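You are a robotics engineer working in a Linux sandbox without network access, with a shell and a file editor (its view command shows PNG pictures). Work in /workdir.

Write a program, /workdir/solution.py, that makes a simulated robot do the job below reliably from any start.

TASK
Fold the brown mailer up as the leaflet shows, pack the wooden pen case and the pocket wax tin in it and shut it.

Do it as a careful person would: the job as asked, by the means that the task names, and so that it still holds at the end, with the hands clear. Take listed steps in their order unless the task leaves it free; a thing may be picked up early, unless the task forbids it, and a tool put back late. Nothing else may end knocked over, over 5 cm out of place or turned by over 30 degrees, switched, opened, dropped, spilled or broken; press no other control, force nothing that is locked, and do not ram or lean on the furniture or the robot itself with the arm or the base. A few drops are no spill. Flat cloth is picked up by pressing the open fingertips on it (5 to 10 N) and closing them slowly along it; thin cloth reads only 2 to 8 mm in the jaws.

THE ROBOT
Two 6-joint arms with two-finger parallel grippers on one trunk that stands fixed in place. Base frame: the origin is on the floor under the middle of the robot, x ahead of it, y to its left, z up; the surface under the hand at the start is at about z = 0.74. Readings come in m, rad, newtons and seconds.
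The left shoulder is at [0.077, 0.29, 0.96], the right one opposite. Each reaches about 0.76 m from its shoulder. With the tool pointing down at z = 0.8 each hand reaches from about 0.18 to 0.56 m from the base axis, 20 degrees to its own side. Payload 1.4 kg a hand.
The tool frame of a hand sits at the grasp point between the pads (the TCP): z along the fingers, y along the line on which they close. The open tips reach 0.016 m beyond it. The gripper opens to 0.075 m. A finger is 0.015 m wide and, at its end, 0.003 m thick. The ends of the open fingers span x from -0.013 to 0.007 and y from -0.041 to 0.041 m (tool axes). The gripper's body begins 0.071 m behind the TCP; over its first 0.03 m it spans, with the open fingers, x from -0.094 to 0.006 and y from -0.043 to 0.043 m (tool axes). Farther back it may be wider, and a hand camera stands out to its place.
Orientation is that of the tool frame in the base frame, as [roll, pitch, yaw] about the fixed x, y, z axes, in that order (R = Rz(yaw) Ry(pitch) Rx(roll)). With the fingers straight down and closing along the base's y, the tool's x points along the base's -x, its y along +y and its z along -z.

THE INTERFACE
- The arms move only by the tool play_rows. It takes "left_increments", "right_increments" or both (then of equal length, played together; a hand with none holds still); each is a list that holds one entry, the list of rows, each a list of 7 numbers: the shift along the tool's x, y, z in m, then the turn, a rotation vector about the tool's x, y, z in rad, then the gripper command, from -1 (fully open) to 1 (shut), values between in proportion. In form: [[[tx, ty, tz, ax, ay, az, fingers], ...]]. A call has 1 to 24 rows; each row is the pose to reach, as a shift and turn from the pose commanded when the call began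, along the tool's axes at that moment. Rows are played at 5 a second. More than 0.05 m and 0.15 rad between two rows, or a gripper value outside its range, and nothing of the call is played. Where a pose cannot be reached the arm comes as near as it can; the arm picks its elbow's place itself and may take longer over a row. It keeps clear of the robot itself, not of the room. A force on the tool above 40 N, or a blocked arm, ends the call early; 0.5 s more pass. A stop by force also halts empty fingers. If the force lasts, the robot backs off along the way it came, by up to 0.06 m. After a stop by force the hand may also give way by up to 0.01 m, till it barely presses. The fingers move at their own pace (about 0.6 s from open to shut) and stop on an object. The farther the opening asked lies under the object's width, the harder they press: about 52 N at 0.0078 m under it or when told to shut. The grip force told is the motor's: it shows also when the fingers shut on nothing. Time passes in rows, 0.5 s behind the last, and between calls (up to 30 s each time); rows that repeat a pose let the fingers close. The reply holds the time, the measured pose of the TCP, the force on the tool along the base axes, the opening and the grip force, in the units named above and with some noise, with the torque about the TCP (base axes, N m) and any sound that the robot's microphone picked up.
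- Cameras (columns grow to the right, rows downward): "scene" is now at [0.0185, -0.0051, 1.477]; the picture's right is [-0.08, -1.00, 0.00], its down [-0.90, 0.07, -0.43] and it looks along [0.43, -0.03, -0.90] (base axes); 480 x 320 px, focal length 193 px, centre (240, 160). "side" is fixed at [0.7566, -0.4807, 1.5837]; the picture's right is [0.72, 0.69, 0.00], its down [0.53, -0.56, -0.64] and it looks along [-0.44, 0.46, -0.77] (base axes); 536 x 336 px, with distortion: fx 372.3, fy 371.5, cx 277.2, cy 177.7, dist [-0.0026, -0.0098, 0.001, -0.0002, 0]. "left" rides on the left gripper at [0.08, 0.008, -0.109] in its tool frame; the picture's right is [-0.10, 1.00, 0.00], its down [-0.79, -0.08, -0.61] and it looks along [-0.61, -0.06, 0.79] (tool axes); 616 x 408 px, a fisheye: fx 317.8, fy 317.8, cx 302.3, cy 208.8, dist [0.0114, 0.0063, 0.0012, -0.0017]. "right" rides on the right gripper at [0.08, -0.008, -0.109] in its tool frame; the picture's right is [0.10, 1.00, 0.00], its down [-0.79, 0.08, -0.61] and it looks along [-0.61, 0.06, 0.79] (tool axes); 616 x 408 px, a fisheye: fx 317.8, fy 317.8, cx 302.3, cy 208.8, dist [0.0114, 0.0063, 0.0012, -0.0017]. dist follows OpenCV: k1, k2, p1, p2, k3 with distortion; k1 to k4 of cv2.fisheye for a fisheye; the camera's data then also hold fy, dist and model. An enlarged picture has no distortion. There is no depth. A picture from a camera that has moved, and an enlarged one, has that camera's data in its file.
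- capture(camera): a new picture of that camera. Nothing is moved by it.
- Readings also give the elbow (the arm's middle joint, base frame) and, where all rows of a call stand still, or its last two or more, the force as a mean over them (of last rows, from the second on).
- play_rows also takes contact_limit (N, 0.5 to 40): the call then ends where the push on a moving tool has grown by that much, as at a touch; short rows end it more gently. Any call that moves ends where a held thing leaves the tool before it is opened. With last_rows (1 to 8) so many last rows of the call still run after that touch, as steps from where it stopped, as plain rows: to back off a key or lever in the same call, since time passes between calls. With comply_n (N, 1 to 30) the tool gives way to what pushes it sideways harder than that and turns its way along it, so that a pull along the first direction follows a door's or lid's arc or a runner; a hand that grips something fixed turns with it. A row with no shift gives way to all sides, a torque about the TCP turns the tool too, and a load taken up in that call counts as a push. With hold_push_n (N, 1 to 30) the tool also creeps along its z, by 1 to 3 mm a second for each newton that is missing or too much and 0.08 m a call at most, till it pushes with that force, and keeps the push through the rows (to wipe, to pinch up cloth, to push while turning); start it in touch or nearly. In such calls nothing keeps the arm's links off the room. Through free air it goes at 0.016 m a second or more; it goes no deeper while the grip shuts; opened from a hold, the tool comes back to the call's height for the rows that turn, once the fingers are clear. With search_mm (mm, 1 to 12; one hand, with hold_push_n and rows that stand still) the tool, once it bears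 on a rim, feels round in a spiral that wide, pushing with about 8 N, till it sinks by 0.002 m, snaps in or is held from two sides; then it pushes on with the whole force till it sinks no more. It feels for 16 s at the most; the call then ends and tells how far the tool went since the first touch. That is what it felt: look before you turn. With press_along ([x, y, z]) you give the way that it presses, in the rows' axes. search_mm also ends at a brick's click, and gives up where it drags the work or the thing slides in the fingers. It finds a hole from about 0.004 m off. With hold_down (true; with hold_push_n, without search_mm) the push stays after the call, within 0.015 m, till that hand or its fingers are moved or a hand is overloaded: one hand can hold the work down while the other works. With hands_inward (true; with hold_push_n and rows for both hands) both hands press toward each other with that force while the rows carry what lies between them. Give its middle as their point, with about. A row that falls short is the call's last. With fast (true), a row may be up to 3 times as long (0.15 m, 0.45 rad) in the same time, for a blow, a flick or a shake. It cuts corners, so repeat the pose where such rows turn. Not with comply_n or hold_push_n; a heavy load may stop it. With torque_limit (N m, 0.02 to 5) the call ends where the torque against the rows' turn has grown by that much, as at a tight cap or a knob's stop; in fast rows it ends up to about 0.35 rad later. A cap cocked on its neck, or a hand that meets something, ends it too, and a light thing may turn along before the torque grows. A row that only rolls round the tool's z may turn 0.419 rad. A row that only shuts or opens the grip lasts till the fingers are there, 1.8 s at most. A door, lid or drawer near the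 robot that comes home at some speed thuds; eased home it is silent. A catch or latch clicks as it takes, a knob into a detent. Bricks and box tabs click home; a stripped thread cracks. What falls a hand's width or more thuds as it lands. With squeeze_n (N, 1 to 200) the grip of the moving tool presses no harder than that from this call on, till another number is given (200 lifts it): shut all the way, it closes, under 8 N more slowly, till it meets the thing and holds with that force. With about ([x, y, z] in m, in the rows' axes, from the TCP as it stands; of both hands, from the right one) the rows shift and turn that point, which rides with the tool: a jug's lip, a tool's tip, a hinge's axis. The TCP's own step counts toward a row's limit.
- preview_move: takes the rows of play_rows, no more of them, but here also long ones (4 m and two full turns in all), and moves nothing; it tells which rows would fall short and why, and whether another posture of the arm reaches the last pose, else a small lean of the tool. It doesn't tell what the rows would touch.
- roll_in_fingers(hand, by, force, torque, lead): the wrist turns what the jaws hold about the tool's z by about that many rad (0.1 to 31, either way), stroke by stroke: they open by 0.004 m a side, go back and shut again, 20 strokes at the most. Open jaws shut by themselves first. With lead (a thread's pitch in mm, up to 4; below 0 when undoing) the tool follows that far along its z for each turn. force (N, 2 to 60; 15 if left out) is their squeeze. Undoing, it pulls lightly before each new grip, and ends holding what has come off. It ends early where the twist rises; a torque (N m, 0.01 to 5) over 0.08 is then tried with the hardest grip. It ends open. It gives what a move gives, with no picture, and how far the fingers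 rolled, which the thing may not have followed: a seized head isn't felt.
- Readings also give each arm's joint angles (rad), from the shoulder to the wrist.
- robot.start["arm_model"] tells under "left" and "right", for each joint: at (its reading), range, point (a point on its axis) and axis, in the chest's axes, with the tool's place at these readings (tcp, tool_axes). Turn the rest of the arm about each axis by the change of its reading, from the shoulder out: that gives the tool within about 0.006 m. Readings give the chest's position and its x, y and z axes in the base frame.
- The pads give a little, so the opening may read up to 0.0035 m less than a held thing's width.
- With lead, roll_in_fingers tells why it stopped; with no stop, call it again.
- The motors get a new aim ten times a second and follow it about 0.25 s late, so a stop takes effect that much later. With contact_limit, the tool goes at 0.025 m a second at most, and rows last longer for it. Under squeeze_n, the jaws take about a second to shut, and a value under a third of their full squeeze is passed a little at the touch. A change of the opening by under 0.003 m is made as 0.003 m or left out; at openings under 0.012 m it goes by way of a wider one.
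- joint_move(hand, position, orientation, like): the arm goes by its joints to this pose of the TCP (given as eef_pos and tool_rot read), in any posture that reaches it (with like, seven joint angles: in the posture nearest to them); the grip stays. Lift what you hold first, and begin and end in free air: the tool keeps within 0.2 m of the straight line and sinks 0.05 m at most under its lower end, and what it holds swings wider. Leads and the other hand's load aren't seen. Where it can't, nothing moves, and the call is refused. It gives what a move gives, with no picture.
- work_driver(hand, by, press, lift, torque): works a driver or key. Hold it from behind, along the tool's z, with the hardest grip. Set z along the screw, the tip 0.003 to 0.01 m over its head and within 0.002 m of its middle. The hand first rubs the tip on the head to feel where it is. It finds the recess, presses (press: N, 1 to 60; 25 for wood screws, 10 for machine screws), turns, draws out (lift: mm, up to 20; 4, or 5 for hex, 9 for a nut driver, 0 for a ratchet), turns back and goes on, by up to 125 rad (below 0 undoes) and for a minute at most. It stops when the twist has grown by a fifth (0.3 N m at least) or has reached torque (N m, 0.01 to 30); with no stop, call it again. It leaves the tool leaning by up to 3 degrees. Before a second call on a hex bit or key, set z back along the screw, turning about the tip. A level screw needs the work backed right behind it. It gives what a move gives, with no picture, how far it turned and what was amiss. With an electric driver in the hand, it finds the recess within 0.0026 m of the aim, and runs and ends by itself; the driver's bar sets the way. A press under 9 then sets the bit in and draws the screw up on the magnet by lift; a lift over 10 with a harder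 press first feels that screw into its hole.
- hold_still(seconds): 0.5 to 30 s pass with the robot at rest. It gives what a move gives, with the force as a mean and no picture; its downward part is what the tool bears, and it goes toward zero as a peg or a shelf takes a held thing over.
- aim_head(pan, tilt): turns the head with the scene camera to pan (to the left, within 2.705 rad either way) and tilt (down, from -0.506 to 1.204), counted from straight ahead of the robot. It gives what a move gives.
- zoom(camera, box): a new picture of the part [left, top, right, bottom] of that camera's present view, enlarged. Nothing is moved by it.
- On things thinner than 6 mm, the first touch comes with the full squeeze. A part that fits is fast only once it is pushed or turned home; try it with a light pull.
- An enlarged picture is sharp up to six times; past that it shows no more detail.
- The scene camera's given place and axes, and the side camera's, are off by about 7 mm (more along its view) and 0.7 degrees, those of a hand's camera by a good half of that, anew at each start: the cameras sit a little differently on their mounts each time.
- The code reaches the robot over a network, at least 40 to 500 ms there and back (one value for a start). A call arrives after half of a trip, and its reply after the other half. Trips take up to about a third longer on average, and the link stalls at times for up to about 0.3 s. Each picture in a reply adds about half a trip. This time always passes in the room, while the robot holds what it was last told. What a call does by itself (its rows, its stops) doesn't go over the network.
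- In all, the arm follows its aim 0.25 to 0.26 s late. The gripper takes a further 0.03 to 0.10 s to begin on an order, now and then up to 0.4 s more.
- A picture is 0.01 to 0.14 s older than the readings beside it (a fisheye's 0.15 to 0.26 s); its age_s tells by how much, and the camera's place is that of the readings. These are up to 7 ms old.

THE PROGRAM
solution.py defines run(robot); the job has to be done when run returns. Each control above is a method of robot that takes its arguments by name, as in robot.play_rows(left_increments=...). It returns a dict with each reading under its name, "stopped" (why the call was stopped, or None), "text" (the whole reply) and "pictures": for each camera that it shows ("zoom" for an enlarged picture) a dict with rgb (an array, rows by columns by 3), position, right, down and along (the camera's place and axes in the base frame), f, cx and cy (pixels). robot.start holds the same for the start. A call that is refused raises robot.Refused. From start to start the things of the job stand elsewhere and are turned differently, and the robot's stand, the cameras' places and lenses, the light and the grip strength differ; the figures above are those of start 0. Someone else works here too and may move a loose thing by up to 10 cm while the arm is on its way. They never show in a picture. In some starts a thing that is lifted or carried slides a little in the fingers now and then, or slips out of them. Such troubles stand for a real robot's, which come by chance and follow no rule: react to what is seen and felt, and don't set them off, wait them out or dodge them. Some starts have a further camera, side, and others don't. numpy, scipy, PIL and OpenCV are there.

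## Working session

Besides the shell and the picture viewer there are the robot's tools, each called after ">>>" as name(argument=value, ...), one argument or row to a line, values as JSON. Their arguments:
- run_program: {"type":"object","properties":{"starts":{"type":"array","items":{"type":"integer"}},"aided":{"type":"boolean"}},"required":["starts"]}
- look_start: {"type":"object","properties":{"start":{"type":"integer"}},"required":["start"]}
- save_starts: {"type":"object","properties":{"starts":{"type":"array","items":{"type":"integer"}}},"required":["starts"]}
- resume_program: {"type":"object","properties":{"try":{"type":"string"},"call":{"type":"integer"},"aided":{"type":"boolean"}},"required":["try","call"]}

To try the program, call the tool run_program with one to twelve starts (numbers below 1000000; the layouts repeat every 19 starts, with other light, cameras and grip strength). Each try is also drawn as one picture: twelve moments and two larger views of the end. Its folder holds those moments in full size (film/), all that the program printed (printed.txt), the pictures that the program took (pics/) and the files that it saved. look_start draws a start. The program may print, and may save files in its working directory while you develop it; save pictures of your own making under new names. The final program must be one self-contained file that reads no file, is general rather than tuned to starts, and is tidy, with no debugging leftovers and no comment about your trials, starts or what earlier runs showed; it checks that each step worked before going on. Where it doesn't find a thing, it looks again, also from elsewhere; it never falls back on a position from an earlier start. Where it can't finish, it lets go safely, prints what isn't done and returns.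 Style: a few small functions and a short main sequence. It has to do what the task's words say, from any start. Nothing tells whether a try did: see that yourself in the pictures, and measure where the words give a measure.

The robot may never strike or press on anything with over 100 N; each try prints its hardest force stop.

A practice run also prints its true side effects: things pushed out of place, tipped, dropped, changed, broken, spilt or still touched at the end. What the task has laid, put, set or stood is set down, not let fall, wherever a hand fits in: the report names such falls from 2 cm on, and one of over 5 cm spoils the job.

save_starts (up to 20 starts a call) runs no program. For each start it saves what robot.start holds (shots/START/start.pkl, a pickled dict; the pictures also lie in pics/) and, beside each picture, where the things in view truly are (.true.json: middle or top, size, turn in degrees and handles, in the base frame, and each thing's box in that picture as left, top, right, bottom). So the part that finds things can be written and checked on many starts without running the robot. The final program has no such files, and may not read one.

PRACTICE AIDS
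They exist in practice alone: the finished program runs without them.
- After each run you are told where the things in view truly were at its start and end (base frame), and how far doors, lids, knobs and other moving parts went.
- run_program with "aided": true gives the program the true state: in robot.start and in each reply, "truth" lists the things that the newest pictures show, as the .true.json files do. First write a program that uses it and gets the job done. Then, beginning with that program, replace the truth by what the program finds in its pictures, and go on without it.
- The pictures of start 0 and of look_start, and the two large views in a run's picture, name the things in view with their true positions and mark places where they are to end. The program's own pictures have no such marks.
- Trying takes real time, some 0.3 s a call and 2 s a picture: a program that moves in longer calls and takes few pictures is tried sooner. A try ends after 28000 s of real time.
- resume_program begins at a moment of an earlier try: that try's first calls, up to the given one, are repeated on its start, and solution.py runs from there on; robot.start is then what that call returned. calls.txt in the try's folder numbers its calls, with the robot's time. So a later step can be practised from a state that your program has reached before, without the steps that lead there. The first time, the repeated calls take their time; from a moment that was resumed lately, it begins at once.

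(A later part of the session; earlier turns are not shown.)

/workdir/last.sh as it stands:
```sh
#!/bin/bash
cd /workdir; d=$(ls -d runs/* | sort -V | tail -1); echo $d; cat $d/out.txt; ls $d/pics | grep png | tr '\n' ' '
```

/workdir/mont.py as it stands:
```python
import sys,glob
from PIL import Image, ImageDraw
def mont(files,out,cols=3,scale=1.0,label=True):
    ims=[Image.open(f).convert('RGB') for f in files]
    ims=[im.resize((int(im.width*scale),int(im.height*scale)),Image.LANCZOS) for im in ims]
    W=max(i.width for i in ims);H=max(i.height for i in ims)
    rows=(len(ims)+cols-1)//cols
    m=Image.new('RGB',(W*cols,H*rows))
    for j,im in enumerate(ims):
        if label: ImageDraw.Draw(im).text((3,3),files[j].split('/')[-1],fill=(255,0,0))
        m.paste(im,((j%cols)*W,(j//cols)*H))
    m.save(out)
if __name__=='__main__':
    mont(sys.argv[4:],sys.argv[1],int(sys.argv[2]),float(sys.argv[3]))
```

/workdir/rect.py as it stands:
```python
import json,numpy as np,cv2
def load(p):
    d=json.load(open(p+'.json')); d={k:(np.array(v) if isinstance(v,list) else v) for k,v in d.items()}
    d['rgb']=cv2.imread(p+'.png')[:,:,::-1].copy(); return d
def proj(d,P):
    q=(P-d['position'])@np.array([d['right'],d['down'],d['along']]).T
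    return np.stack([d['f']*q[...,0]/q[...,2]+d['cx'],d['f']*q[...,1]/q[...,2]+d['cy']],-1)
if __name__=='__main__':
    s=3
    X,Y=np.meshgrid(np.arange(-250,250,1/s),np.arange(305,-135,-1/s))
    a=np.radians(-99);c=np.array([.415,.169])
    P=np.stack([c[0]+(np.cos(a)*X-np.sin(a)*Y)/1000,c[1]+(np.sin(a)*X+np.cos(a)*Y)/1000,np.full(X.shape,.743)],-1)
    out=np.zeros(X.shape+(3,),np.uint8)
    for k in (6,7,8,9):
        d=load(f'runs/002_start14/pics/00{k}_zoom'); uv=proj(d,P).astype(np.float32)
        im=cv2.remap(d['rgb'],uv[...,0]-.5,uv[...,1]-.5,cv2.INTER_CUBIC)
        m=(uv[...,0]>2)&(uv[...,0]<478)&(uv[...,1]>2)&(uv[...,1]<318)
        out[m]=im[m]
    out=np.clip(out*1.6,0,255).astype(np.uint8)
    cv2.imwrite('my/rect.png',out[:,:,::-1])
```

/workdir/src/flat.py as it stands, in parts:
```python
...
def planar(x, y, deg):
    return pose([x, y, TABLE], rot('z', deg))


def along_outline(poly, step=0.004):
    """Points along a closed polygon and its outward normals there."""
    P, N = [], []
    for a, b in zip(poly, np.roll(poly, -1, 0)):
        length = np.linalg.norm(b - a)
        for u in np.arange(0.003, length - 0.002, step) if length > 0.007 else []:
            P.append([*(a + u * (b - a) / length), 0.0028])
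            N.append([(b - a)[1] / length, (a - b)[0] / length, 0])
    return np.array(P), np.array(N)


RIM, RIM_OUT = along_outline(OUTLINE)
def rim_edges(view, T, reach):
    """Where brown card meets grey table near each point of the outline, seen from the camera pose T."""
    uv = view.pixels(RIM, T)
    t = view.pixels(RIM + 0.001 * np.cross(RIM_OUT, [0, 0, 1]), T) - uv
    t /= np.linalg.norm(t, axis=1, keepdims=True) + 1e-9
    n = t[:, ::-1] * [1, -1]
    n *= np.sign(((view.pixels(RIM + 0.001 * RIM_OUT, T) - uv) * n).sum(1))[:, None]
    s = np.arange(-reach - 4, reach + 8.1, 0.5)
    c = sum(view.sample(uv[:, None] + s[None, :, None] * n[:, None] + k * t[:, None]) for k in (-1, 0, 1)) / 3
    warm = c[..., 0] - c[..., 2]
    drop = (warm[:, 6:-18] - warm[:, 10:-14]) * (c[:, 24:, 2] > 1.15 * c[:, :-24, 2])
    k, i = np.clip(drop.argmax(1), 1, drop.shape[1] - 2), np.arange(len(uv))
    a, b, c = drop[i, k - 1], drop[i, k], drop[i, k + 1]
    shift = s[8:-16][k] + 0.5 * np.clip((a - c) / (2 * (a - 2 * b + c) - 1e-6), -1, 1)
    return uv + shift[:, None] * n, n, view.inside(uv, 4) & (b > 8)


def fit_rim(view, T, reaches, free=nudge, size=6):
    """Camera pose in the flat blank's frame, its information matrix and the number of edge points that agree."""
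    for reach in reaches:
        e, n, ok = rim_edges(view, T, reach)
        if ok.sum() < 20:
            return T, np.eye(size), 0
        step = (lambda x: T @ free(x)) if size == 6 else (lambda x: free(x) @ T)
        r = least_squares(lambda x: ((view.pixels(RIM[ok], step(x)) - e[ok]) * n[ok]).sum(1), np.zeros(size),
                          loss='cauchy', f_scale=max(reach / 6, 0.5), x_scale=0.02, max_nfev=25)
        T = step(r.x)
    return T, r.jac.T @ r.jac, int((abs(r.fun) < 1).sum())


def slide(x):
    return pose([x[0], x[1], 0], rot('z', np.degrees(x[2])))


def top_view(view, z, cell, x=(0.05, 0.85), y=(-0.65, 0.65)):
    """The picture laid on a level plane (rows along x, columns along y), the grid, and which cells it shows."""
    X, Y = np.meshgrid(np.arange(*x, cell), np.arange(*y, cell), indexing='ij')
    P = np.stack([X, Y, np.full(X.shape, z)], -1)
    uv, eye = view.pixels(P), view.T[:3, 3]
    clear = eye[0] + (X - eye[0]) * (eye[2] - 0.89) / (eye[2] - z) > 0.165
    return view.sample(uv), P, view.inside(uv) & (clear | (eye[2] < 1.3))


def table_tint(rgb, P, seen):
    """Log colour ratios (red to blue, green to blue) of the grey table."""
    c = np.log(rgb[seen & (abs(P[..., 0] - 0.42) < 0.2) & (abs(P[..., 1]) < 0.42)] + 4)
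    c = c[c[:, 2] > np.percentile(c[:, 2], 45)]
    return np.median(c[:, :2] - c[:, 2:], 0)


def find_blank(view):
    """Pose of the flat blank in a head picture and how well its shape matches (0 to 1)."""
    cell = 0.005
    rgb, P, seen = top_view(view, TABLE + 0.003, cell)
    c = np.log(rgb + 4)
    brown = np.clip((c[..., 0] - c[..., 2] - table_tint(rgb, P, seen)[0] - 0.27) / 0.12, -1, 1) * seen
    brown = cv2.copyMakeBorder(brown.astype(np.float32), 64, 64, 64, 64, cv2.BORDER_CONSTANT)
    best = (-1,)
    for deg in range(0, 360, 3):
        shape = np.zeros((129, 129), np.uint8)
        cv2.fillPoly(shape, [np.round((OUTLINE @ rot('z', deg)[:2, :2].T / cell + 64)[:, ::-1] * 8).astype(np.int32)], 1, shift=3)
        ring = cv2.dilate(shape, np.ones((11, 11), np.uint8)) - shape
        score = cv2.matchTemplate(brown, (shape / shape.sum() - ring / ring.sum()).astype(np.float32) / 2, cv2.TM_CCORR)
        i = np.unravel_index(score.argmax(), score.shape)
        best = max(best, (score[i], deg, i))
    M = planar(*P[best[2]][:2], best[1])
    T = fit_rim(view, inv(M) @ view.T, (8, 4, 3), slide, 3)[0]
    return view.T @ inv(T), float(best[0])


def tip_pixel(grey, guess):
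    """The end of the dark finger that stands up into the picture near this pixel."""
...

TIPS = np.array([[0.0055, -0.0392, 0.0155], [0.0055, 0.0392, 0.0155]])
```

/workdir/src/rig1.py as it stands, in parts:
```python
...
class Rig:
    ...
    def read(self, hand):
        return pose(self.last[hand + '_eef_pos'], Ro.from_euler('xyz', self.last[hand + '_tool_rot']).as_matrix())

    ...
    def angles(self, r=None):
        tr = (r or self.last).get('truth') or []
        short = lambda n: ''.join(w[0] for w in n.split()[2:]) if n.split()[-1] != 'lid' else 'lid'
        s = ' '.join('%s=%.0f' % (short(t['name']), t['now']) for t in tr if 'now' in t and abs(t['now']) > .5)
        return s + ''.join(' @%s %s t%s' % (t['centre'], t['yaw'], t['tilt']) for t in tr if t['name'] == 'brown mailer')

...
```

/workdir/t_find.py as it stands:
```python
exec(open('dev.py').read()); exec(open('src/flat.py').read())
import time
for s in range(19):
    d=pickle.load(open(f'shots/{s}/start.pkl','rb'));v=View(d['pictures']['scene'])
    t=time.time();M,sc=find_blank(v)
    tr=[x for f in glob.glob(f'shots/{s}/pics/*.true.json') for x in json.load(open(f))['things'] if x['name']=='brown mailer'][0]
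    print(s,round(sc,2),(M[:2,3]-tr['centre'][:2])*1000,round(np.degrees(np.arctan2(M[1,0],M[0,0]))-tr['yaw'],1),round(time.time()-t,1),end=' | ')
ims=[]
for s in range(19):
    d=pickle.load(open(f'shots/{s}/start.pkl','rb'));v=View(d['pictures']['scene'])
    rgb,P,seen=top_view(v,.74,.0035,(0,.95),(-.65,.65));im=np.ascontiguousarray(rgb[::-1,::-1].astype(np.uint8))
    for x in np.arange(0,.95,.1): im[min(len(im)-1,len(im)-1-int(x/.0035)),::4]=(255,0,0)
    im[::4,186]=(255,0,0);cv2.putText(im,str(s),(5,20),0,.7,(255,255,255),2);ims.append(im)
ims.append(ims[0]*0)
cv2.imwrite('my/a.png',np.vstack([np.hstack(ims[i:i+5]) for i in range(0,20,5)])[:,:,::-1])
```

```bash
cd /workdir; mkdir -p old; cp -r src old/src_m; mv an*.py t_find.py rect.py old/; rm src/*.py
cat > src/geo.py <<'E'
"""Folds the mailer in the leaflet's order, packs the pen case and the tin, and shuts the lid.

Lengths are in mm and angles in degrees (joint angles in rad). The mailer's frame lies on the table under the middle
of its floor: X runs along the box to the right, Y from the front wall toward the lid, Z up.
"""
import cv2
import numpy as np
from scipy.optimize import least_squares
from scipy.spatial.transform import Rotation


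# ---------------------------------------------------------------- geometry

def unit(v):
    return np.asarray(v, float) / np.linalg.norm(v)


def rot(axis, deg):
    axis = np.eye(3)['xyz'.index(axis)] if isinstance(axis, str) else unit(axis)
    return cv2.Rodrigues(np.radians(deg) * axis)[0]


def rotvec(R):
    return Rotation.from_matrix(R).as_rotvec()


def pose(p=(0, 0, 0), R=np.eye(3)):
    T = np.eye(4)
    T[:3, :3], T[:3, 3] = R, p
    return T


def inv(T):
    return pose(-T[:3, :3].T @ T[:3, 3], T[:3, :3].T)


def apply(T, P):
    return np.asarray(P, float) @ T[:3, :3].T + T[:3, 3]


def about(point, axis, deg):
    R = rot(axis, deg)
    return pose(point - R @ point, R)


def nudge(x):
    return pose(x[:3], cv2.Rodrigues(np.radians(x[3:6]))[0])


def slide(x):
    return pose([x[0], x[1], 0], rot('z', x[2]))


def heading(T):
    return np.degrees(np.arctan2(T[1, 0], T[0, 0]))


def gap(A, B):
    return np.linalg.norm(B[:3, 3] - A[:3, 3]), np.degrees(np.linalg.norm(rotvec(A[:3, :3].T @ B[:3, :3])))


def between(A, B, u):
    turn = cv2.Rodrigues(u * rotvec(A[:3, :3].T @ B[:3, :3]))[0]
    return pose(A[:3, 3] + u * (B[:3, 3] - A[:3, 3]), A[:3, :3] @ turn)


def steps(A, B, mm, deg):
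    """Poses from A (left out) to B that lie no farther apart than this."""
    d, a = gap(A, B)
    n = int(max(d / mm, a / deg)) + 1
    return [between(A, B, (k + 1) / n) for k in range(n)]
E
cat > src/kin.py <<'E'
# ---------------------------------------------------------------- the arms
# Hand poses are those of the fingertips: the tool frame, moved forward to the fingers' end.

SIDE = {'left': 1, 'right': -1}
TIP = pose([0, 0, 16])
Q_LOW = np.array([-2.583, -1.535, 0.035, -1.535, 0.035, -2.059])
Q_HIGH = np.array([3.019, 2.059, 3.054, 1.535, 3.106, 2.059])
FRICTION = np.array([7, 23, 16, 22, 22, 26]) / 1000
SAG = np.array([0, 3, 4, 0, 0, 0]) / 1000
STIFFNESS = np.array([80, 80, 80, 40, 10, 10]) * 1000


def joints(side, T):
    """Joint angles (elbow up) for the hand pose T; a pose beyond reach gives a stretched elbow."""
    R = T[:3, :3]
    w = T[:3, 3] - R @ [44, 0, 182.3] - [60, 300 * side, 960]
    swing = np.arctan2(w[1], w[0])
    back = rot('z', -np.degrees(swing))
    z = back @ R[:, 2]
    pitch, yaw = (np.arctan2(-z[2], z[0]) + np.pi / 2) % (2 * np.pi) - np.pi / 2, np.arcsin(np.clip(z[1], -1, 1))
    r, h = np.hypot(w[0], w[1]) - 20 - 74 * np.cos(pitch), w[2] + 74 * np.sin(pitch)
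    a, b = 264, np.hypot(245, 60)
    d = np.clip(np.hypot(r, h), a - b + 0.01, a + b - 0.01)
    upper = np.arctan2(h, r) + np.arccos((a * a + d * d - b * b) / (2 * a * d))
    fore = upper - np.pi + np.arccos((a * a + b * b - d * d) / (2 * a * b)) - np.arctan2(60, 245)
    y = (back.T @ rot('y', np.degrees(pitch)) @ rot('z', np.degrees(yaw))).T @ R[:, 1]
    return np.array([-side * swing, np.pi / 2 - upper, upper - fore, pitch + fore, np.pi / 2 + side * yaw,
                     -side * np.arctan2(y[2], y[1])])


def margin(side, T):
    """How far (rad) the pose stays from the joint limits and from the stretched elbow."""
    q = joints(side, T)
    return min((q - Q_LOW).min(), (Q_HIGH - q).min(), q[2] - 0.3)


def forward(side, q):
    """Hand pose and its 6 x 6 Jacobian at these joint angles."""
    points = np.array([[60, 0, 0], [80, 0, 0], [80, 0, 264], [325, 0, 324], [399, 0, 324], [434, 0, 324]])
    axes = np.array([[0, 0, -side], [0, 1, 0], [0, 1, 0], [0, 1, 0], [0, 0, side], [-side, 0, 0]])
    T, lines = pose([0, 300 * side, 960]), []
    for p, a, turn in zip(points, axes, np.degrees(q) - [0, 0, 90, 0, 90, 0]):
        lines.append((apply(T, p), T[:3, :3] @ a))
        T = T @ about(p, a, turn)
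    T = T @ pose([581.3, 0, 280], rot('y', 90))
    return T, np.array([[*np.cross(a, T[:3, 3] - p), *a] for p, a in lines]).T
E
cat > src/cam.py <<'E'
# ---------------------------------------------------------------- pictures

class View:
    """One picture with its camera: T is the camera's pose (x right, y down, z along)."""

    def __init__(self, pic):
        self.rgb = np.asarray(pic['rgb'], np.float32)
        axes = Rotation.from_matrix(np.array([pic['right'], pic['down'], pic['along']]).T).as_matrix()
        self.T = pose(np.array(pic['position']) * 1000, axes)
        self.f = np.array([pic['f'], pic.get('fy', pic['f'])])
        self.c = np.array([pic['cx'], pic['cy']]) - 0.5
        self.k = np.array(pic['dist']) if pic.get('model') == 'fisheye' else None

    def pixels(self, P, T=None):
        q = apply(inv(self.T if T is None else T), P)
        if self.k is None:
            return self.c + self.f * q[..., :2] / np.maximum(q[..., 2:], 1)
        r = np.linalg.norm(q[..., :2], axis=-1, keepdims=True) + 1e-9
        a = np.arctan2(r, q[..., 2:])
        return self.c + self.f * q[..., :2] / r * a * np.polyval([*self.k[::-1], 1], a * a)

    def inside(self, uv, rim=2):
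        h, w = self.rgb.shape[:2]
        return (uv[..., 0] > rim) & (uv[..., 0] < w - 1 - rim) & (uv[..., 1] > rim) & (uv[..., 1] < h - 1 - rim)

    def sample(self, uv):
        uv = uv.astype(np.float32)
        return cv2.remap(self.rgb, uv[..., 0], uv[..., 1], cv2.INTER_LINEAR, borderMode=cv2.BORDER_REPLICATE)
E
cat > src/box.py <<'E'
# ---------------------------------------------------------------- the mailer

TABLE = 740
# Right half of the flat blank's outline.
HALF = np.array([(0, -108.5), (5, -110), (9, -114), (10.5, -119), (98.5, -119), (98.5, -117.3), (126.5, -115.4),
                 (151.6, -101), (151.5, -64), (148.5, -60.5), (151, -59), (163, -59), (163, -55), (228.6, -52),
                 (228.6, 52), (163, 55), (163, 59), (151, 59), (148.5, 60.5), (151.5, 64), (151.5, 101), (126.5, 115.3),
                 (98.5, 117.3), (98.5, 120), (91, 120), (91, 122), (97, 123), (108, 128), (119.8, 138.2),
                 (130.7, 153.2), (142, 169.3), (142, 207), (91, 224.6), (91, 232), (85.3, 232), (85.3, 267),
                 (83.8, 274.5), (79.5, 281), (73, 285.5), (65.3, 287), (0, 287)])
OUTLINE = np.r_[HALF, HALF[-2:0:-1] * [-1, 1]]


def both_halves(half):
    return half + [(-x, y) for x, y in half[::-1]]


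def make_panels():
    """Each panel's parent, a point on its crease, the crease's axis and its convex outline in the flat blank."""
    ear = [(97.3, 60.5), (148.5, 60.5), (151.5, 64), (151.5, 101), (126.5, 115.3), (97.3, 117.3)]
    panels = {'floor': (None, 0, 0, both_halves([(100.7, -57.5), (100.7, 57.5)])),
              'front': ('floor', (0, -57.5), (-1, 0), both_halves([(98.5, -119), (98.5, -57.5)])),
              'back': ('floor', (0, 57.5), (1, 0), both_halves([(98.5, 57.5), (98.5, 119)])),
              'lid': ('back', (0, 118.6), (1, 0), both_halves([(91, 118.6), (91, 231)])),
              'tuck': ('lid', (0, 230), (1, 0), both_halves([(85.3, 230), (85.3, 267), (83.8, 274.5), (79.5, 281),
                                                             (73, 285.5), (65.3, 287)]))}
    for end, u in (('left', -1), ('right', 1)):
        for name, parent, shape in (
                ('front ear', 'front', [(x, -y) for x, y in ear]), ('back ear', 'back', ear),
                ('outer', 'floor', [(100.7, -59), (162.5, -59), (162.5, 59), (100.7, 59)]),
                ('top', end + ' outer', [(161.8, -55), (168.8, -55), (168.8, 55), (161.8, 55)]),
                ('inner', end + ' top', [(168.8, -55), (228.6, -52), (228.6, 52), (168.8, 55)]),
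                ('wing', 'lid', [(89.5, 122), (97, 123), (108, 128), (119.8, 138.2), (142, 169.3), (142, 207),
                                 (89.5, 225)])):
            panels[f'{end} {name}'] = parent, (u * shape[0][0], 0), (0, -u), [(u * x, y) for x, y in shape]
    return panels


PANELS = make_panels()


def folded(name, angles):
    """Where the creases' angles put this panel: from the flat blank's coordinates to the mailer's frame."""
    parent, point, axis, _ = PANELS[name]
    if parent is None:
        return np.eye(4)
    return folded(parent, angles) @ about(np.array([*point, 1.5]), [*axis, 0], angles.get(name, 0))
E
python3 - <<'E'
s=open('/workdir/old/src_m/flat.py').read()
a=s.index('def along_outline')
s='# ---------------------------------------------------------------- finding the flat blank\n\n'+s[a:]
s=s.replace("def slide(x):\n    return pose([x[0], x[1], 0], rot('z', np.degrees(x[2])))\n\n\n","")
for x,y in [("step=0.004","step=4"),("np.arange(0.003, length - 0.002, step) if length > 0.007","np.arange(3, length - 2, step) if length > 7"),("0.0028]","2.8]"),
 ("RIM + 0.001 * np.cross","RIM + np.cross"),("RIM + 0.001 * RIM_OUT","RIM + RIM_OUT"),(", x_scale=0.02",", x_scale='jac'"),
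 ("x=(0.05, 0.85), y=(-0.65, 0.65)","x=(50, 850), y=(-650, 650)"),("eye[2] - 0.89","eye[2] - 890"),("> 0.165","> 165"),("< 1.3)","< 1300)"),
 ("- 0.42) < 0.2)","- 420) < 200)"),("< 0.42)]","< 420)]"),("cell = 0.005","cell = 5"),("TABLE + 0.003","TABLE + 3"),
 ("planar(*P[best[2]][:2], best[1])","pose([*P[best[2]][:2], TABLE], rot('z', best[1]))"),
 ("TIPS = np.array([[0.0055, -0.0392, 0.0155], [0.0055, 0.0392, 0.0155]])","TIPS = np.array([[5.5, -39.2, -0.5], [5.5, 39.2, -0.5]])"),("Ro.","Rotation.")]:
    assert x in s or x=='Ro.',x
    s=s.replace(x,y)
open('/workdir/src/flat.py','w').write(s)
E
cat > src/rig.py <<'E'
# ---------------------------------------------------------------- moving the arms

class Trouble(Exception):
    """A step did not go as it should."""


class Arm:
    """One arm: where it is meant to be (aim), and the command that gets a soft arm with friction there."""

    def __init__(self, name, reply):
        self.name, self.side, self.u = name, SIDE[name], -SIDE[name]
        self.zero, self.lead, self.trim = np.zeros((3, 6))
        self.force, self.point, self.mount = np.zeros(3), np.zeros(3), np.eye(4)
        self.note(reply)
        self.cmd = self.aim = self.read
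        self.q, self.width = joints(self.side, self.read), 75

    def note(self, reply):
        R = Rotation.from_euler('xyz', reply[self.name + '_tool_rot']).as_matrix()
        self.read = pose(np.array(reply[self.name + '_eef_pos']) * 1000, R) @ TIP
        self.opening = reply[self.name + '_width'] * 1000

    def joints_now(self):
        return joints(self.side, self.read) + self.zero

    def now(self):
        return forward(self.side, self.joints_now())[0]

    def commands(self, T):
        """The rows that take the hand to T, pushing with its force and leaning into each joint's friction."""
        q = joints(self.side, T)
        q += forward(self.side, q)[1].T @ np.r_[self.force, np.cross(T[:3, :3] @ self.point, self.force)] / STIFFNESS
        lead = np.clip(self.lead + (q - self.q) / 0.002, -1, 1)
        self.trim *= np.clip(1 - abs(lead - self.lead) / 2, 0, 1) * np.exp(-abs(q - self.q) / 0.5)
        start = self.cmd
        self.cmd = forward(self.side, q - self.zero + lead * FRICTION - SAG + self.trim)[0]
        self.aim, self.q, self.lead = T, q, lead
        return [T @ TIP for T in steps(start @ inv(TIP), self.cmd @ inv(TIP), 49, 8.5)]

    def line(self, *goals, pace=35):
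        """Poses from the present aim through the goals, a row apart."""
        return [T for A, B in zip([self.aim, *goals], goals) for T in steps(A, B, pace, min(pace / 2.2, 7.5))]

    def miss(self):
        """How far the worse fingertip is from its aim."""
        tips = [[0, 20, 0], [0, -20, 0], [0, 0, -30]]
        return np.linalg.norm(apply(self.now(), tips) - apply(self.aim, tips), axis=1).max()

    def correct(self):
        error = joints(self.side, self.aim) - self.joints_now()
        off = abs(error) > [0.002, 0.002, 0.002, 0.003, 0.004, 0.008]
        short = off & (error * self.lead > 0)
        self.trim = np.where(short, self.trim + error, np.where(off, 0, self.trim)).clip(-0.09, 0.09)
        self.lead = np.where(off, np.sign(error), self.lead)


class Rig:
    """The robot, with what is known of the mailer: its pose (box) and the angles of its creases."""

    def __init__(self, robot):
        self.robot = robot
        self.left, self.right = self.arms = [Arm(name, robot.start) for name in SIDE]
        self.box, self.angles = np.eye(4), {}

    def call(self, control, **arguments):
        reply = getattr(self.robot, control)(**arguments)
        for arm in self.arms:
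            if arm.name + '_eef_pos' in reply:
                arm.note(reply)
        return reply

    def other(self, arm):
        return self.left if arm is self.right else self.right

    def play(self, paths, **options):
        """Plays one list of hand poses for each arm, together."""
        rows = {arm: [arm.cmd] for arm in paths}
        for i in range(max(map(len, paths.values()))):
            parts = {arm: arm.commands(path[min(i, len(path) - 1)]) for arm, path in paths.items()}
            n = max(map(len, parts.values()))
            for arm, part in parts.items():
                rows[arm] += (part + part[-1:] * n)[:n]
        for i in range(0, max(map(len, rows.values())) - 1, 24):
            increments = {}
            for arm, poses in rows.items():
                moves = [TIP @ inv(poses[i]) @ T @ inv(TIP) for T in poses[i + 1:i + 25]]
                increments[arm.name + '_increments'] = [
                    [np.r_[T[:3, 3] / 1000, rotvec(T[:3, :3]), 1 - arm.width / 37.5].tolist() for T in moves]]
            reply = self.call('play_rows', **increments, **options)
            if reply['stopped'] or 'out of reach' in reply['text']:
                raise Trouble(reply['stopped'] or 'a pose was out of reach')

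    def go(self, arm, *goals, pace=35, width=None, **options):
        arm.width = arm.width if width is None else width
        self.play({arm: arm.line(*goals, pace=pace)}, **options)

    def settle(self, arm, within=1.5, tries=3):
        for _ in range(tries):
            if arm.miss() > within:
                arm.correct()
                self.play({arm: [arm.aim] * 2})

    def grip(self, arm, width, force=200):
        self.go(arm, arm.aim, width=width, squeeze_n=force)

    def press(self, arm, newtons, point=(0, 0, 0)):
        arm.force, arm.point = np.array([0, 0, -newtons], float), np.array(point, float)
        self.play({arm: [arm.aim] * 2})

    def at(self, p, R, tip=(0, 0, 0)):
        """The hand pose with this point of the hand at p; p and R are in the mailer's frame."""
        return self.box @ pose(p, R) @ pose(-np.array(tip))
E
cat > src/calib.py <<'E'
# ---------------------------------------------------------------- learning where the hands truly are

DOWN = np.diag([-1.0, 1.0, -1.0])


def survey_poses(side, centre):
    x, y = np.clip(centre[0], 330, 400), side * np.clip(side * centre[1], -40, 120)
    table = [(0, 50, 900, 0, 0, 0), (0, 140, 840, -90, 0, 0), (0, 40, 830, -90, -40, 0), (30, 20, 830, -30, -15, -25),
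             (-20, 80, 830, 0, -45, 0), (-10, 100, 840, 45, 0, 0), (-20, 120, 840, -45, 20, 0), (-30, 20, 830, -60, 0, 15)]
    return [pose([x + dx, y + side * dy, z], rot('y', pitch) @ rot('x', side * roll) @ rot('z', side * yaw) @ DOWN) @ TIP
            for dx, dy, z, yaw, roll, pitch in table]


def survey(rig, arm):
    """Pictures of the flat blank from several postures: what the joints read and where the camera truly was."""
    shots, tips, drift = [], [], np.eye(4)
    for T in survey_poses(arm.side, rig.box[:3, 3]):
        if margin(arm.side, T) < 0.08:
            continue
        rig.go(arm, T, T, pace=42)
        view = View(rig.call('capture', camera=arm.name)['pictures'][arm.name])
        camera, information, count = fit_rim(view, inv(rig.box) @ drift @ view.T, (40, 25, 12, 6, 3, 3))
        tips.append([tip_pixel(view.rgb.mean(2), p) for p in view.pixels(apply(arm.read, TIPS))])
        if count > 70:
            drift = rig.box @ camera @ inv(view.T)
            shots.append((joints(arm.side, arm.read), camera, np.linalg.inv(information)))
    return shots, np.median(tips, 0), view, inv(arm.read) @ view.T


def calibrate(rig, surveys):
    """Finds the joints' zero errors, the cameras' mounts and the blank's pose that explain both surveys."""
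    def residuals(x):
        box, out = rig.box @ slide(x[:3]), []
        for arm, (shots, tips, view, mount), p in zip(rig.arms, surveys, x[3:].reshape(2, 12)):
            mount = mount @ nudge(p[6:])
            for q, camera, spread in shots:
                E = inv(box @ camera) @ forward(arm.side, q + np.radians(p[:6]))[0] @ mount
                root = np.linalg.cholesky(spread + np.diag([1] * 3 + [0.3] * 3) ** 2)
                out += list(np.linalg.solve(root, np.r_[E[:3, 3], np.degrees(rotvec(E[:3, :3]))]))
            out += list((view.pixels(TIPS, mount) - tips).ravel() / 0.5)
            out += list(p / np.repeat([1.5, 4, 0.8], [6, 3, 3]))
        return np.array(out)

    x = least_squares(residuals, np.zeros(27), loss='soft_l1', f_scale=2).x
    rig.box = rig.box @ slide(x[:3])
    for arm, p in zip(rig.arms, x[3:].reshape(2, 12)):
        arm.zero, arm.mount = np.radians(p[:6]), nudge(p[6:])
        arm.q = arm.q + arm.zero
        arm.aim = forward(arm.side, arm.q)[0]
E
cat > src/dbg.py <<'E'
import pickle, time, glob
OUT = open('out.txt', 'w', buffering=1)
np.set_printoptions(precision=1, suppress=True, linewidth=220)
LOG = []
NAMES = {'front wall': 'front', 'back wall': 'back', 'lid': 'lid', 'tuck flap': 'tuck'}
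for _e in ('left', 'right'):
    NAMES.update({f'{_e} {a}': f'{_e} {b}' for a, b in [('front ear', 'front ear'), ('back ear', 'back ear'), ('outer wall', 'outer'), ('wall top', 'top'), ('inner wall', 'inner'), ('lid wing', 'wing')]})


def say(*a):
    print(*a, file=OUT)


_call = Rig.call


def _logged(self, control, **kw):
    r = _call(self, control, **kw)
    self.n = getattr(self, 'n', 0) + 1
    self.last = {k: v for k, v in r.items() if k != 'pictures'} if 'left_eef_pos' in r else {**getattr(self, 'last', {}), 'truth': r.get('truth')}
    if not hasattr(self, 'tr'): self.tr, self.things = {}, {}
    self.fresh = set()
    for t in r.get('truth') or []:
        self.things[t['name']] = t
        if 'now' in t:
            self.tr[NAMES[t['name'][13:]]] = t['now']; self.fresh.add(NAMES[t['name'][13:]])
    for l in r['text'].split('\n'):
        if 'out of reach' in l or 'sound' in l or 'heard' in l or 'click' in l: say(self.n, '!!', l[:300])
    if r.get('stopped'): say(self.n, 'STOPPED', r['stopped'])
    if r.get('pictures'):
        LOG.append(dict(n=self.n, control=control, kw=kw, pictures=r['pictures'], tr=dict(self.tr), fresh=set(self.fresh), things=dict(self.things), box=self.box.copy(), angles=dict(self.angles),
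                        arms=[dict(vars(a)) for a in self.arms], extra={k: getattr(self, k) for k in ('head', 'truth0', 'box0') if hasattr(self, k)}))
    return r


Rig.call = _logged


def short(n):
    return ''.join(w[0] for w in n.split()) if ' ' in n else n


def truth_pose(rig):
    t = rig.things['brown mailer']
    return pose([t['centre'][0] * 1000, t['centre'][1] * 1000, TABLE], rot('z', t['yaw']))


def truth_box(rig):
    return rig.box0 @ inv(rig.truth0) @ truth_pose(rig)


def state(rig):
    if not rig.things: return ''
    d = inv(rig.box) @ truth_box(rig) if hasattr(rig, 'box0') else np.eye(4)
    t = rig.things['brown mailer']
    return ' '.join('%s%s%.0f' % (short(k), '=' if k in rig.fresh else '~', v) for k, v in rig.tr.items() if abs(v) > .9) + ' box%+.0f,%+.0f,%+.0f' % (d[0, 3], d[1, 3], heading(d)) + (' tilt%d' % t['tilt'] if t['tilt'] else '')


def show(rig, arm, tag=''):
    T = arm.now()
    R = rig.box[:3, :3].T
    say(rig.n, tag, arm.name[0], apply(inv(rig.box), T[:3, 3]), 'e', R @ (T - arm.aim)[:3, 3], np.degrees(R @ rotvec(T[:3, :3] @ arm.aim[:3, :3].T)),
        'F', (R @ rig.last[arm.name + '_wrist_force']).round().astype(int), 'w%.1f' % arm.opening, state(rig))


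def save(rig, name=None):
    pickle.dump(LOG, open('log.pkl', 'wb'))
    if name:
        pickle.dump(({k: v for k, v in vars(rig).items() if k not in ('robot', 'arms', 'left', 'right')}, [vars(a) for a in rig.arms]), open(f'state_{name}.pkl', 'wb'))
        say('STATE', name, 'call', rig.n)


def load(robot, run, name):
    rig = Rig(robot)
    d, arms = pickle.load(open(glob.glob(f'/workdir/runs/{run:03d}_*/state_{name}.pkl')[0], 'rb'))
    vars(rig).update(d)
    for a, v in zip(rig.arms, arms): vars(a).update(v)
    return rig


def peek(rig, p=(0, 0, 30), half=75):
    u = rig.scene.pixels(apply(rig.box, p))
    rig.call('zoom', camera='scene', box=[int(u[0] - half), int(u[1] - half / 1.5), int(u[0] + half), int(u[1] + half / 1.5)])


def guarded(rig, f, *a):
    try:
        f(rig, *a)
    except Trouble as e:
        say('TROUBLE', e)
    except Exception:
        import traceback; say(traceback.format_exc())
    save(rig)
E
cat > dev.py <<'E'
import sys,json,glob,pickle,os,time
for f in ('geo','kin','cam','box','flat'): exec(open(f'/workdir/src/{f}.py').read())
np.set_printoptions(precision=1,suppress=True,linewidth=200)
def loadpic(p):
    p=p.replace('.png','')
    d=json.load(open(p+'.json')); d['rgb']=cv2.imread(p+'.png')[:,:,::-1].copy(); return d
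E
python3 - <<'E'
exec(open('dev.py').read())
st=pickle.load(open('shots/15/start.pkl','rb'))
for h,s in SIDE.items():
    T=pose(np.array(st[h+'_eef_pos'])*1000,Rotation.from_euler('xyz',st[h+'_tool_rot']).as_matrix())@TIP
    q=joints(s,T);print(q*1000,st[h+'_joint angles'] if h+'_joint angles' in st else '',gap(forward(s,q)[0],T))
M,sc=find_blank(View(st['pictures']['scene']));print(M[:2,3],heading(M),sc)
E
```

```text
[-753.4   89.6 1634.3 1421.3 1580.3 -739.8] [-0.754, 0.089, 0.0, 1.635, 1.421, 1.581, -0.738] (np.float64(2.4116620165382783e-13), np.float64(1.2162309575010358e-14))
[-418.1  129.5 1819.4 1212.5 1583.2 -405.4] [-0.419, 0.129, 0.0, 1.819, 1.213, 1.583, -0.407] (np.float64(1.2710574864626038e-13), np.float64(7.500677093197387e-15))
[367.6  47.5] -104.07082812311656 0.8034800291061401
```

```bash
cd /workdir; cat > src/fold.py <<'E'
# ---------------------------------------------------------------- folding

FRONT = rot('z', 90) @ DOWN


def held(arm, inward=0, ahead=0, spin=0):
    """A hand's orientation in the mailer's frame. With all three zero its fingers point down and close along X, and
    its camera faces the robot; spin turns the camera outward, then the fingers tilt toward the lid and the middle."""
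    return rot('y', arm.u * inward) @ rot('x', ahead) @ rot('z', arm.u * spin) @ FRONT


def raised(T, mm):
    return pose([0, 0, mm]) @ T


def parked(arm):
    return pose([290, 400 * arm.side, 930], DOWN)


def park(rig, *arms):
    rig.play({arm: arm.line(parked(arm), pace=42) for arm in arms})


def hand_view(rig, arm):
    view = View(rig.call('capture', camera=arm.name)['pictures'][arm.name])
    view.T = arm.now() @ inv(arm.read) @ view.T @ arm.mount
    return view


def refind_flat(rig, arm, reaches=(25, 12, 6, 3, 3)):
    view = hand_view(rig, arm)
    camera, _, count = fit_rim(view, inv(rig.box) @ view.T, reaches, slide, 3)
    rig.box = view.T @ inv(camera)
    return count


def let_up(rig, *arms, height=25):
    for arm in arms:
        arm.force = np.zeros(3)
    rig.play({arm: arm.line(raised(arm.aim, 3), raised(arm.aim, height), pace=12) for arm in arms})


def drag(rig, goal, spots):
    """Slides the blank to this pose under one fingertip of each hand."""
    turn = {arm: held(arm, 15, 10, 60) for arm in rig.arms}
    stand = rot('z', -90)

    def tip(arm, box, z):
        return pose(apply(box, [*spots[arm.name], z]), stand @ turn[arm])

    for arm in rig.arms:
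        arm.width = 0
    rig.play({arm: arm.line(tip(arm, rig.box, 60), tip(arm, rig.box, 12)) for arm in rig.arms})
    for arm in rig.arms:
        rig.settle(arm); show(rig, arm, 'over')
    rig.play({arm: arm.line(tip(arm, rig.box, 3), pace=6) for arm in rig.arms})
    for arm in rig.arms:
        arm.force = np.array([0, 0, -7.])
    rig.play({arm: [arm.aim] * 2 for arm in rig.arms})
    for arm in rig.arms:
        arm.force[:2] = 3 * unit(tip(arm, goal, 3)[:2, 3] - arm.aim[:2, 3])
        show(rig, arm, 'pressed')
    rig.play({arm: [tip(arm, box, 3) for box in steps(rig.box, goal, 8, 3)] for arm in rig.arms})
    rig.box = goal
    for arm in rig.arms: show(rig, arm, 'dragged')
    let_up(rig, *rig.arms)


def pry(rig, arm, crease, width, R, lean):
    """Lifts a flat flap. One fingertip presses the card down at `crease`, on the inner side; the other stands on the
    table, grips the flap's edge and takes it up as the hand leans in."""
    tip = np.array([1, -arm.u * width / 2, 0]) * [1, np.sign(R[0, 1]), 1]
    R = rot('y', arm.u * 2.5) @ R
    rig.go(arm, rig.at([*crease, 50], R, tip), rig.at([*crease, 12], R, tip), width=width)
    rig.settle(arm); show(rig, arm, 'over')
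    rig.go(arm, rig.at([*crease, 3], R, tip), pace=5)
    rig.press(arm, 25, tip * 0.6); show(rig, arm, 'pressed')
    rig.grip(arm, 0, 12); show(rig, arm, 'gripped')
    hand_view(rig, arm)
    tip[1] *= arm.opening / width
    p = apply(inv(rig.box) @ arm.aim, tip)
    arm.point = tip
    for a in np.linspace(0, lean, 4)[1:]:
        rig.go(arm, rig.at(p, rot('y', -arm.u * a) @ R, tip), pace=6); show(rig, arm, 'lean')
    arm.force = np.zeros(3)
    rig.go(arm, arm.aim, arm.aim)
    rig.go(arm, raised(arm.aim, 8), width=75, squeeze_n=200); show(rig, arm, 'open')
    rig.go(arm, raised(arm.aim, 50))
E
cat > src/e5.py <<'E'
def begin(rig):
    park(rig, *rig.arms)
    rig.call('aim_head', pan=0, tilt=1.1)
    rig.scene = View(rig.call('capture', camera='scene')['pictures']['scene'])
    rig.box, score = find_blank(rig.scene)
    surveys = []
    for arm in rig.arms:
        surveys.append(survey(rig, arm))
        park(rig, arm)
    calibrate(rig, surveys)
    rig.scene.T = rig.box @ fit_rim(rig.scene, inv(find_blank(rig.scene)[0]) @ rig.scene.T, (3, 3), slide, 3)[0]
    if rig.things: rig.box0, rig.truth0 = rig.box, truth_pose(rig)
    for arm in rig.arms: say(arm.zero * 1000, arm.mount[:3, 3])
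    save(rig, 'cal')


def main(rig):
    begin(rig)
    L, R = rig.arms
    drag(rig, pose([410, 0, TABLE], rot('z', -90)), {'left': (-130, 0), 'right': (130, 0)})
    park(rig, R)
    rig.go(L, rig.at([-110, 60, 110], held(L, 10, 10)), width=75)
    say(refind_flat(rig, L), state(rig))
    save(rig, 'placed')
    pry(rig, L, (-88, 85), 72, held(L, 0, 15), 42)
    hand_view(rig, L); say(state(rig))
    save(rig, 'pried')


def run(robot):
    guarded(Rig(robot), main)
E
cat > mk.sh <<'E'
#!/bin/bash
cd /workdir/src; out=/workdir/solution.py; : > $out
for f in geo kin cam box flat rig calib fold $(cat ../extra.txt 2>/dev/null) "$@"; do cat $f.py >> $out; printf '\n\n' >> $out; done
python3 -m py_compile $out
E
./mk.sh dbg e5
```

```text
(no output)
```

>>> run_program(
  starts=[1],
  aided=true,
)

```text
start 1: the program ran to its end; ended at 58 s after 37 calls; force stops 0; side effects: none; picture: runs/015_start1/film.png
truly, at the start (base frame, m): brown mailer middle [0.46, -0.001, 0.741], turned -90.0 degrees; wooden pen case middle [0.541, -0.45, 0.749], turned -139.0 degrees; brown mailer inside top [0.464, -0.001, 0.743], turned -90.0 degrees; pocket wax tin middle [0.59, 0.239, 0.749], turned 50.0 degrees; brown mailer left inner wall middle [0.46, 0.197, 0.741], turned to 0.0 degrees (shut 90.0, open 0.0); brown mailer left wall top middle [0.46, 0.164, 0.741], turned to 0.0 degrees (shut 90.0, open 0.0); brown mailer left front ear middle [0.373, 0.121, 0.741], turned to -0.0 degrees (shut 90.0, open 0.0); brown mailer right inner wall middle [0.46, -0.2, 0.741], turned to 0.0 degrees (shut 90.0, open 0.0); brown mailer left outer wall middle [0.46, 0.13, 0.741], turned to -0.0 degrees (shut 90.0, open 0.0)
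truly, at the end (base frame, m): brown mailer middle [0.46, -0.001, 0.741], turned -90.0 degrees; wooden pen case middle [0.541, -0.45, 0.749], turned -139.0 degrees; brown mailer inside top [0.464, -0.001, 0.743], turned -90.0 degrees; pocket wax tin middle [0.59, 0.239, 0.749], turned 50.0 degrees; brown mailer right inner wall middle [0.46, -0.2, 0.741], turned to 0.0 degrees (shut 90.0, open 0.0); brown mailer left inner wall middle [0.46, 0.197, 0.741], turned to 0.0 degrees (shut 90.0, open 0.0); brown mailer right front ear middle [0.374, -0.125, 0.741], turned to -0.0 degrees (shut 90.0, open 0.0); brown mailer right wall top middle [0.46, -0.167, 0.741], turned to 0.0 degrees (shut 90.0, open 0.0); brown mailer left wall top middle [0.46, 0.164, 0.741], turned to 0.0 degrees (shut 90.0, open 0.0); brown mailer left front ear middle [0.373, 0.121, 0.741], turned to -0.0 degrees (shut 90.0, open 0.0); brown mailer right outer wall middle [0.46, -0.133, 0.741], turned to -0.0 degrees (shut 90.0, open 0.0); brown mailer left outer wall middle [0.46, 0.13, 0.741], turned to -0.0 degrees (shut 90.0, open 0.0); brown mailer right back ear middle [0.547, -0.124, 0.741], turned to 0.0 degrees (shut 90.0, open 0.0); brown mailer left back ear middle [0.546, 0.122, 0.741], turned to 0.0 degrees (shut 90.0, open 0.0)
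truly, parts that move: brown mailer left inner wall turns from 90 (shut) to 0 (open) degrees: 0 at the start, 0 to 0 on the way, 0 at the end; brown mailer left wall top turns from 90 (shut) to 0 (open) degrees: 0 at the start, 0 to 0 on the way, 0 at the end; brown mailer left front ear turns from 90 (shut) to 0 (open) degrees: -0 at the start, -0 to -0 on the way, -0 at the end; brown mailer right inner wall turns from 90 (shut) to 0 (open) degrees: 0 at the start, 0 to 0 on the way, 0 at the end; brown mailer left outer wall turns from 90 (shut) to 0 (open) degrees: -0 at the start, -0 to -0 on the way, -0 at the end; brown mailer right front ear turns from 90 (shut) to 0 (open) degrees: -0 at the start, -0 to -0 on the way, -0 at the end; brown mailer right wall top turns from 90 (shut) to 0 (open) degrees: 0 at the start, 0 to 0 on the way, 0 at the end; brown mailer right outer wall turns from 90 (shut) to 0 (open) degrees: -0 at the start, -0 to -0 on the way, -0 at the end
```

```bash
cd /workdir; ./last.sh | head -40
```

```text
runs/015_start1
[ 10.2  -3.8  -0.2 -55.7  -1.  -46.4] [ 0.5 -2.  -0.3]
[-20.6 -11.8  13.4 -34.3  -6.7 -20.5] [-0.5 -0.4  5.7]
Traceback (most recent call last):
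  File "solution.py", line 640, in guarded
    f(rig, *a)
    ~^^^^^^^^^
  File "solution.py", line 665, in main
    begin(rig)
    ~~~~~^^^^^
  File "solution.py", line 661, in begin
    save(rig, 'cal')
    ~~~~^^^^^^^^^^^^
  File "solution.py", line 621, in save
    pickle.dump(({k: v for k, v in vars(rig).items() if k not in ('robot', 'arms', 'left', 'right')}, [vars(a) for a in rig.arms]), open(f'state_{name}.pkl', 'wb'))
    ~~~~~~~~~~~^^^^^^^^^^^^^^^^^^^^^^^^^^^^^^^^^^^^^^^^^^^^^^^^^^^^^^^^^^^^^^^^^^^^^^^^^^^^^^^^^^^^^^^^^^^^^^^^^^^^^^^^^^^^^^^^^^^^^^^^^^^^^^^^^^^^^^^^^^^^^^^^^^^^^
_pickle.PicklingError: Can't pickle <class '<run_path>.View'>: import of module '<run_path>' failed

000_left.png 000_right.png 000_scene.png 000_side.png 003_scene.png 005_left.png 008_left.png 010_left.png 013_left.png 015_left.png 018_left.png 020_left.png 023_left.png 027_right.png 029_right.png 032_right.png 034_right.png 037_right.png 039_right.png 042_right.png 044_right.png 
```

```bash
cd /workdir; python3 - <<'E'
s=open('src/dbg.py').read()
s=s.replace("""pickle.dump(({k: v for k, v in vars(rig).items() if k not in ('robot', 'arms', 'left', 'right')},""","""pickle.dump(({k: ('View', vars(v)) if isinstance(v, View) else v for k, v in vars(rig).items() if k not in ('robot', 'arms', 'left', 'right')},""")
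s=s.replace("""    vars(rig).update(d)
""","""    for k, v in d.items():
        if isinstance(v, tuple) and len(v) == 2 and isinstance(v[0], str) and v[0] == 'View':
            d[k] = View.__new__(View); vars(d[k]).update(v[1])
    vars(rig).update(d)
""")
s=s.replace("import traceback; say(traceback.format_exc())","import traceback; say('\\n'.join(l[:150] for l in traceback.format_exc().split('\\n') if '~~' not in l and '^^' not in l))")
open('src/dbg.py','w').write(s)
E
./mk.sh dbg e5; sed -i 's/; ls $d.*//' last.sh; cat > pics.sh <<'E'
#!/bin/bash
# pics.sh cols scale n [pattern]: montage of the last n pictures of the last run
cd /workdir; d=$(ls -d runs/* | sort -V | tail -1); python3 mont.py my/a.png $1 $2 $(ls $d/pics/*$4.png | sort -V | tail -$3)
E
chmod +x pics.sh
```

```text
(no output)
```

>>> run_program(
  starts=[1],
  aided=true,
)

```text
start 1: the program ran to its end; ended at 106 s after 65 calls; force stops 0; side effects: order box left back ear is still touched; picture: runs/016_start1/film.png
truly, at the start (base frame, m): brown mailer middle [0.46, -0.001, 0.741], turned -90.0 degrees; wooden pen case middle [0.541, -0.45, 0.749], turned -139.0 degrees; brown mailer inside top [0.464, -0.001, 0.743], turned -90.0 degrees; pocket wax tin middle [0.59, 0.239, 0.749], turned 50.0 degrees; brown mailer left inner wall middle [0.46, 0.197, 0.741], turned to 0.0 degrees (shut 90.0, open 0.0); brown mailer left wall top middle [0.46, 0.164, 0.741], turned to 0.0 degrees (shut 90.0, open 0.0); brown mailer left front ear middle [0.373, 0.121, 0.741], turned to -0.0 degrees (shut 90.0, open 0.0); brown mailer right inner wall middle [0.46, -0.2, 0.741], turned to 0.0 degrees (shut 90.0, open 0.0); brown mailer left outer wall middle [0.46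, 0.13, 0.741], turned to -0.0 degrees (shut 90.0, open 0.0)
truly, at the end (base frame, m): brown mailer middle [0.422, 0.005, 0.742], turned -84.0 degrees; wooden pen case middle [0.541, -0.45, 0.749], turned -139.0 degrees; brown mailer inside top [0.426, 0.005, 0.743], turned -84.0 degrees; pocket wax tin middle [0.59, 0.239, 0.749], turned 50.0 degrees; brown mailer left back ear middle [0.495, 0.136, 0.744], turned to 6.2 degrees (shut 90.0, open 0.0); brown mailer left outer wall middle [0.408, 0.135, 0.742], turned to 0.1 degrees (shut 90.0, open 0.0); brown mailer left wall top middle [0.404, 0.169, 0.742], turned to 0.1 degrees (shut 90.0, open 0.0); brown mailer left inner wall middle [0.401, 0.202, 0.742], turned to -0.0 degrees (shut 90.0, open 0.0); brown mailer left lid wing middle [0.584, 0.135, 0.742], turned to 0.1 degrees (shut 90.0, open 0.0); brown mailer back wall middle [0.509, 0.014, 0.742], turned to -0.0 degrees (shut 90.0, open 0.0); brown mailer left front ear middle [0.323, 0.118, 0.742], turned to 0.0 degrees (shut 90.0, open 0.0); brown mailer lid middle [0.595, 0.023, 0.742], turned to 0.0 degrees (shut 90.0, open 0.0); brown mailer front wall middle [0.334, -0.005, 0.742], turned to 0.0 degrees (shut 90.0, open 0.0); brown mailer tuck flap middle [0.677, 0.032, 0.742], turned to 0.0 degrees (shut 90.0, open 0.0); brown mailer right back ear middle [0.521, -0.108, 0.742], turned to 0.0 degrees (shut 90.0, open 0.0); brown mailer right lid wing middle [0.608, -0.088, 0.742], turned to 0.0 degrees (shut 90.0, open 0.0)
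truly, parts that move: brown mailer left inner wall turns from 90 (shut) to 0 (open) degrees: 0 at the start, 0 to 0 on the way, -0 at the end; brown mailer left wall top turns from 90 (shut) to 0 (open) degrees: 0 at the start, 0 to 0.1 on the way, 0.1 at the end; brown mailer left front ear turns from 90 (shut) to 0 (open) degrees: -0 at the start, -0 to -0 on the way, 0 at the end; brown mailer right inner wall turns from 90 (shut) to 0 (open) degrees: 0 at the start, 0 to 0 on the way, -0 at the end; brown mailer left outer wall turns from 90 (shut) to 0 (open) degrees: -0 at the start, -0 to 0.1 on the way, 0.1 at the end; brown mailer right front ear turns from 90 (shut) to 0 (open) degrees: -0 at the start, -0 to -0 on the way, 0 at the end; brown mailer right wall top turns from 90 (shut) to 0 (open) degrees: 0 at the start, 0 to 0.1 on the way, 0.1 at the end; brown mailer right outer wall turns from 90 (shut) to 0 (open) degrees: -0 at the start, -0 to -0 on the way, 0 at the end
```

```bash
cd /workdir; ./last.sh | head -40
```

```text
runs/016_start1
[  9.9  -4.3   1.  -56.4  -1.6 -45.9] [ 0.6 -1.9  0.2]
[-20.3 -11.5  13.  -34.2  -6.2 -20.1] [-0.7 -0.4  5.7]
STATE cal call 37
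41 over l [-128.9   -1.8   11.1] e [ 1.1 -1.8 -0.9] [-0.3 -0.3 -0.7] F [ 2  5 -1] w0.0  box-0,+0,+0
44 over r [133.1  -1.8   9.9] e [ 3.1 -1.8 -2.1] [-0.1 -0.4 -0.9] F [-2  5 -3] w0.0  box-0,+0,+0
46 pressed l [-129.8    0.     4.4] e [0.2 0.  1.4] [ 0.1  0.1 -0.8] F [-1  0 10] w0.0  box-0,+0,+0
46 pressed r [133.    0.2   4.1] e [3.  0.2 1.1] [ 0.3 -0.5 -1.1] F [-1 -1 10] w0.0  box-0,+0,+0
47 dragged l [-127.1   16.     4.7] e [ 2.9 16.   1.7] [ 3.6 -1.   0.9] F [0 7 4] w0.0  box+2,+25,+0
47 dragged r [128.8  17.4   4.9] e [-1.2 17.4  1.9] [ 4.   0.4 -0.9] F [1 6 3] w0.0  box+2,+25,+0
73  box+2,+4,-2
STATE placed call 51
55 over l [-123.6   83.9    9.9] e [ 0.4 -2.  -0.8] [-0.7 -0.3 -0.7] F [-3 -8  1] w74.4  box+2,+4,-2
57 pressed l [-127.5   78.9   -4.4] e [-3.5 -7.  -6.1] [-1.   1.7 -1. ] F [ 5  1 29] w73.9  box+3,+4,-2
58 gripped l [-127.7   79.1   -4.7] e [-3.8 -6.9 -6.4] [-0.8  1.6 -1. ] F [ 3 -2 28] w60.7  box-3,+4,-2
60 lean l [-122.9   80.8    7.3] e [ 0.5 -5.2 -1.7] [-1.8  0.1 -0.6] F [-2 -2 26] w58.3 lbe=15 box-3,+4,-2
61 lean l [-119.8   80.5   15.1] e [ 1.2 -5.5 -1. ] [-1.6 -0.1 -0.2] F [ 1  2 25] w54.7 lbe=30 box-3,+4,-2
62 lean l [-127.9   67.1    9.3] e [-11.  -18.9 -13. ] [-0.7 -1.   1.2] F [ 0  6 21] w48.5 lbe=38 box+1,+9,+1
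64 open l [-135.9   71.4   36.3] e [-19.  -14.6   6.1] [ 0.1  2.7 -1.9] F [-1  2 -2] w74.9 lbe=6 box+2,+4,+3
65 !! left hand out of reach, approached as far as the arm can: row 1 (row 1: joint 4 at its end (1 is at the shoulder); short by 0.024 m and 0.0 rad)
TROUBLE a pose was out of reach
```

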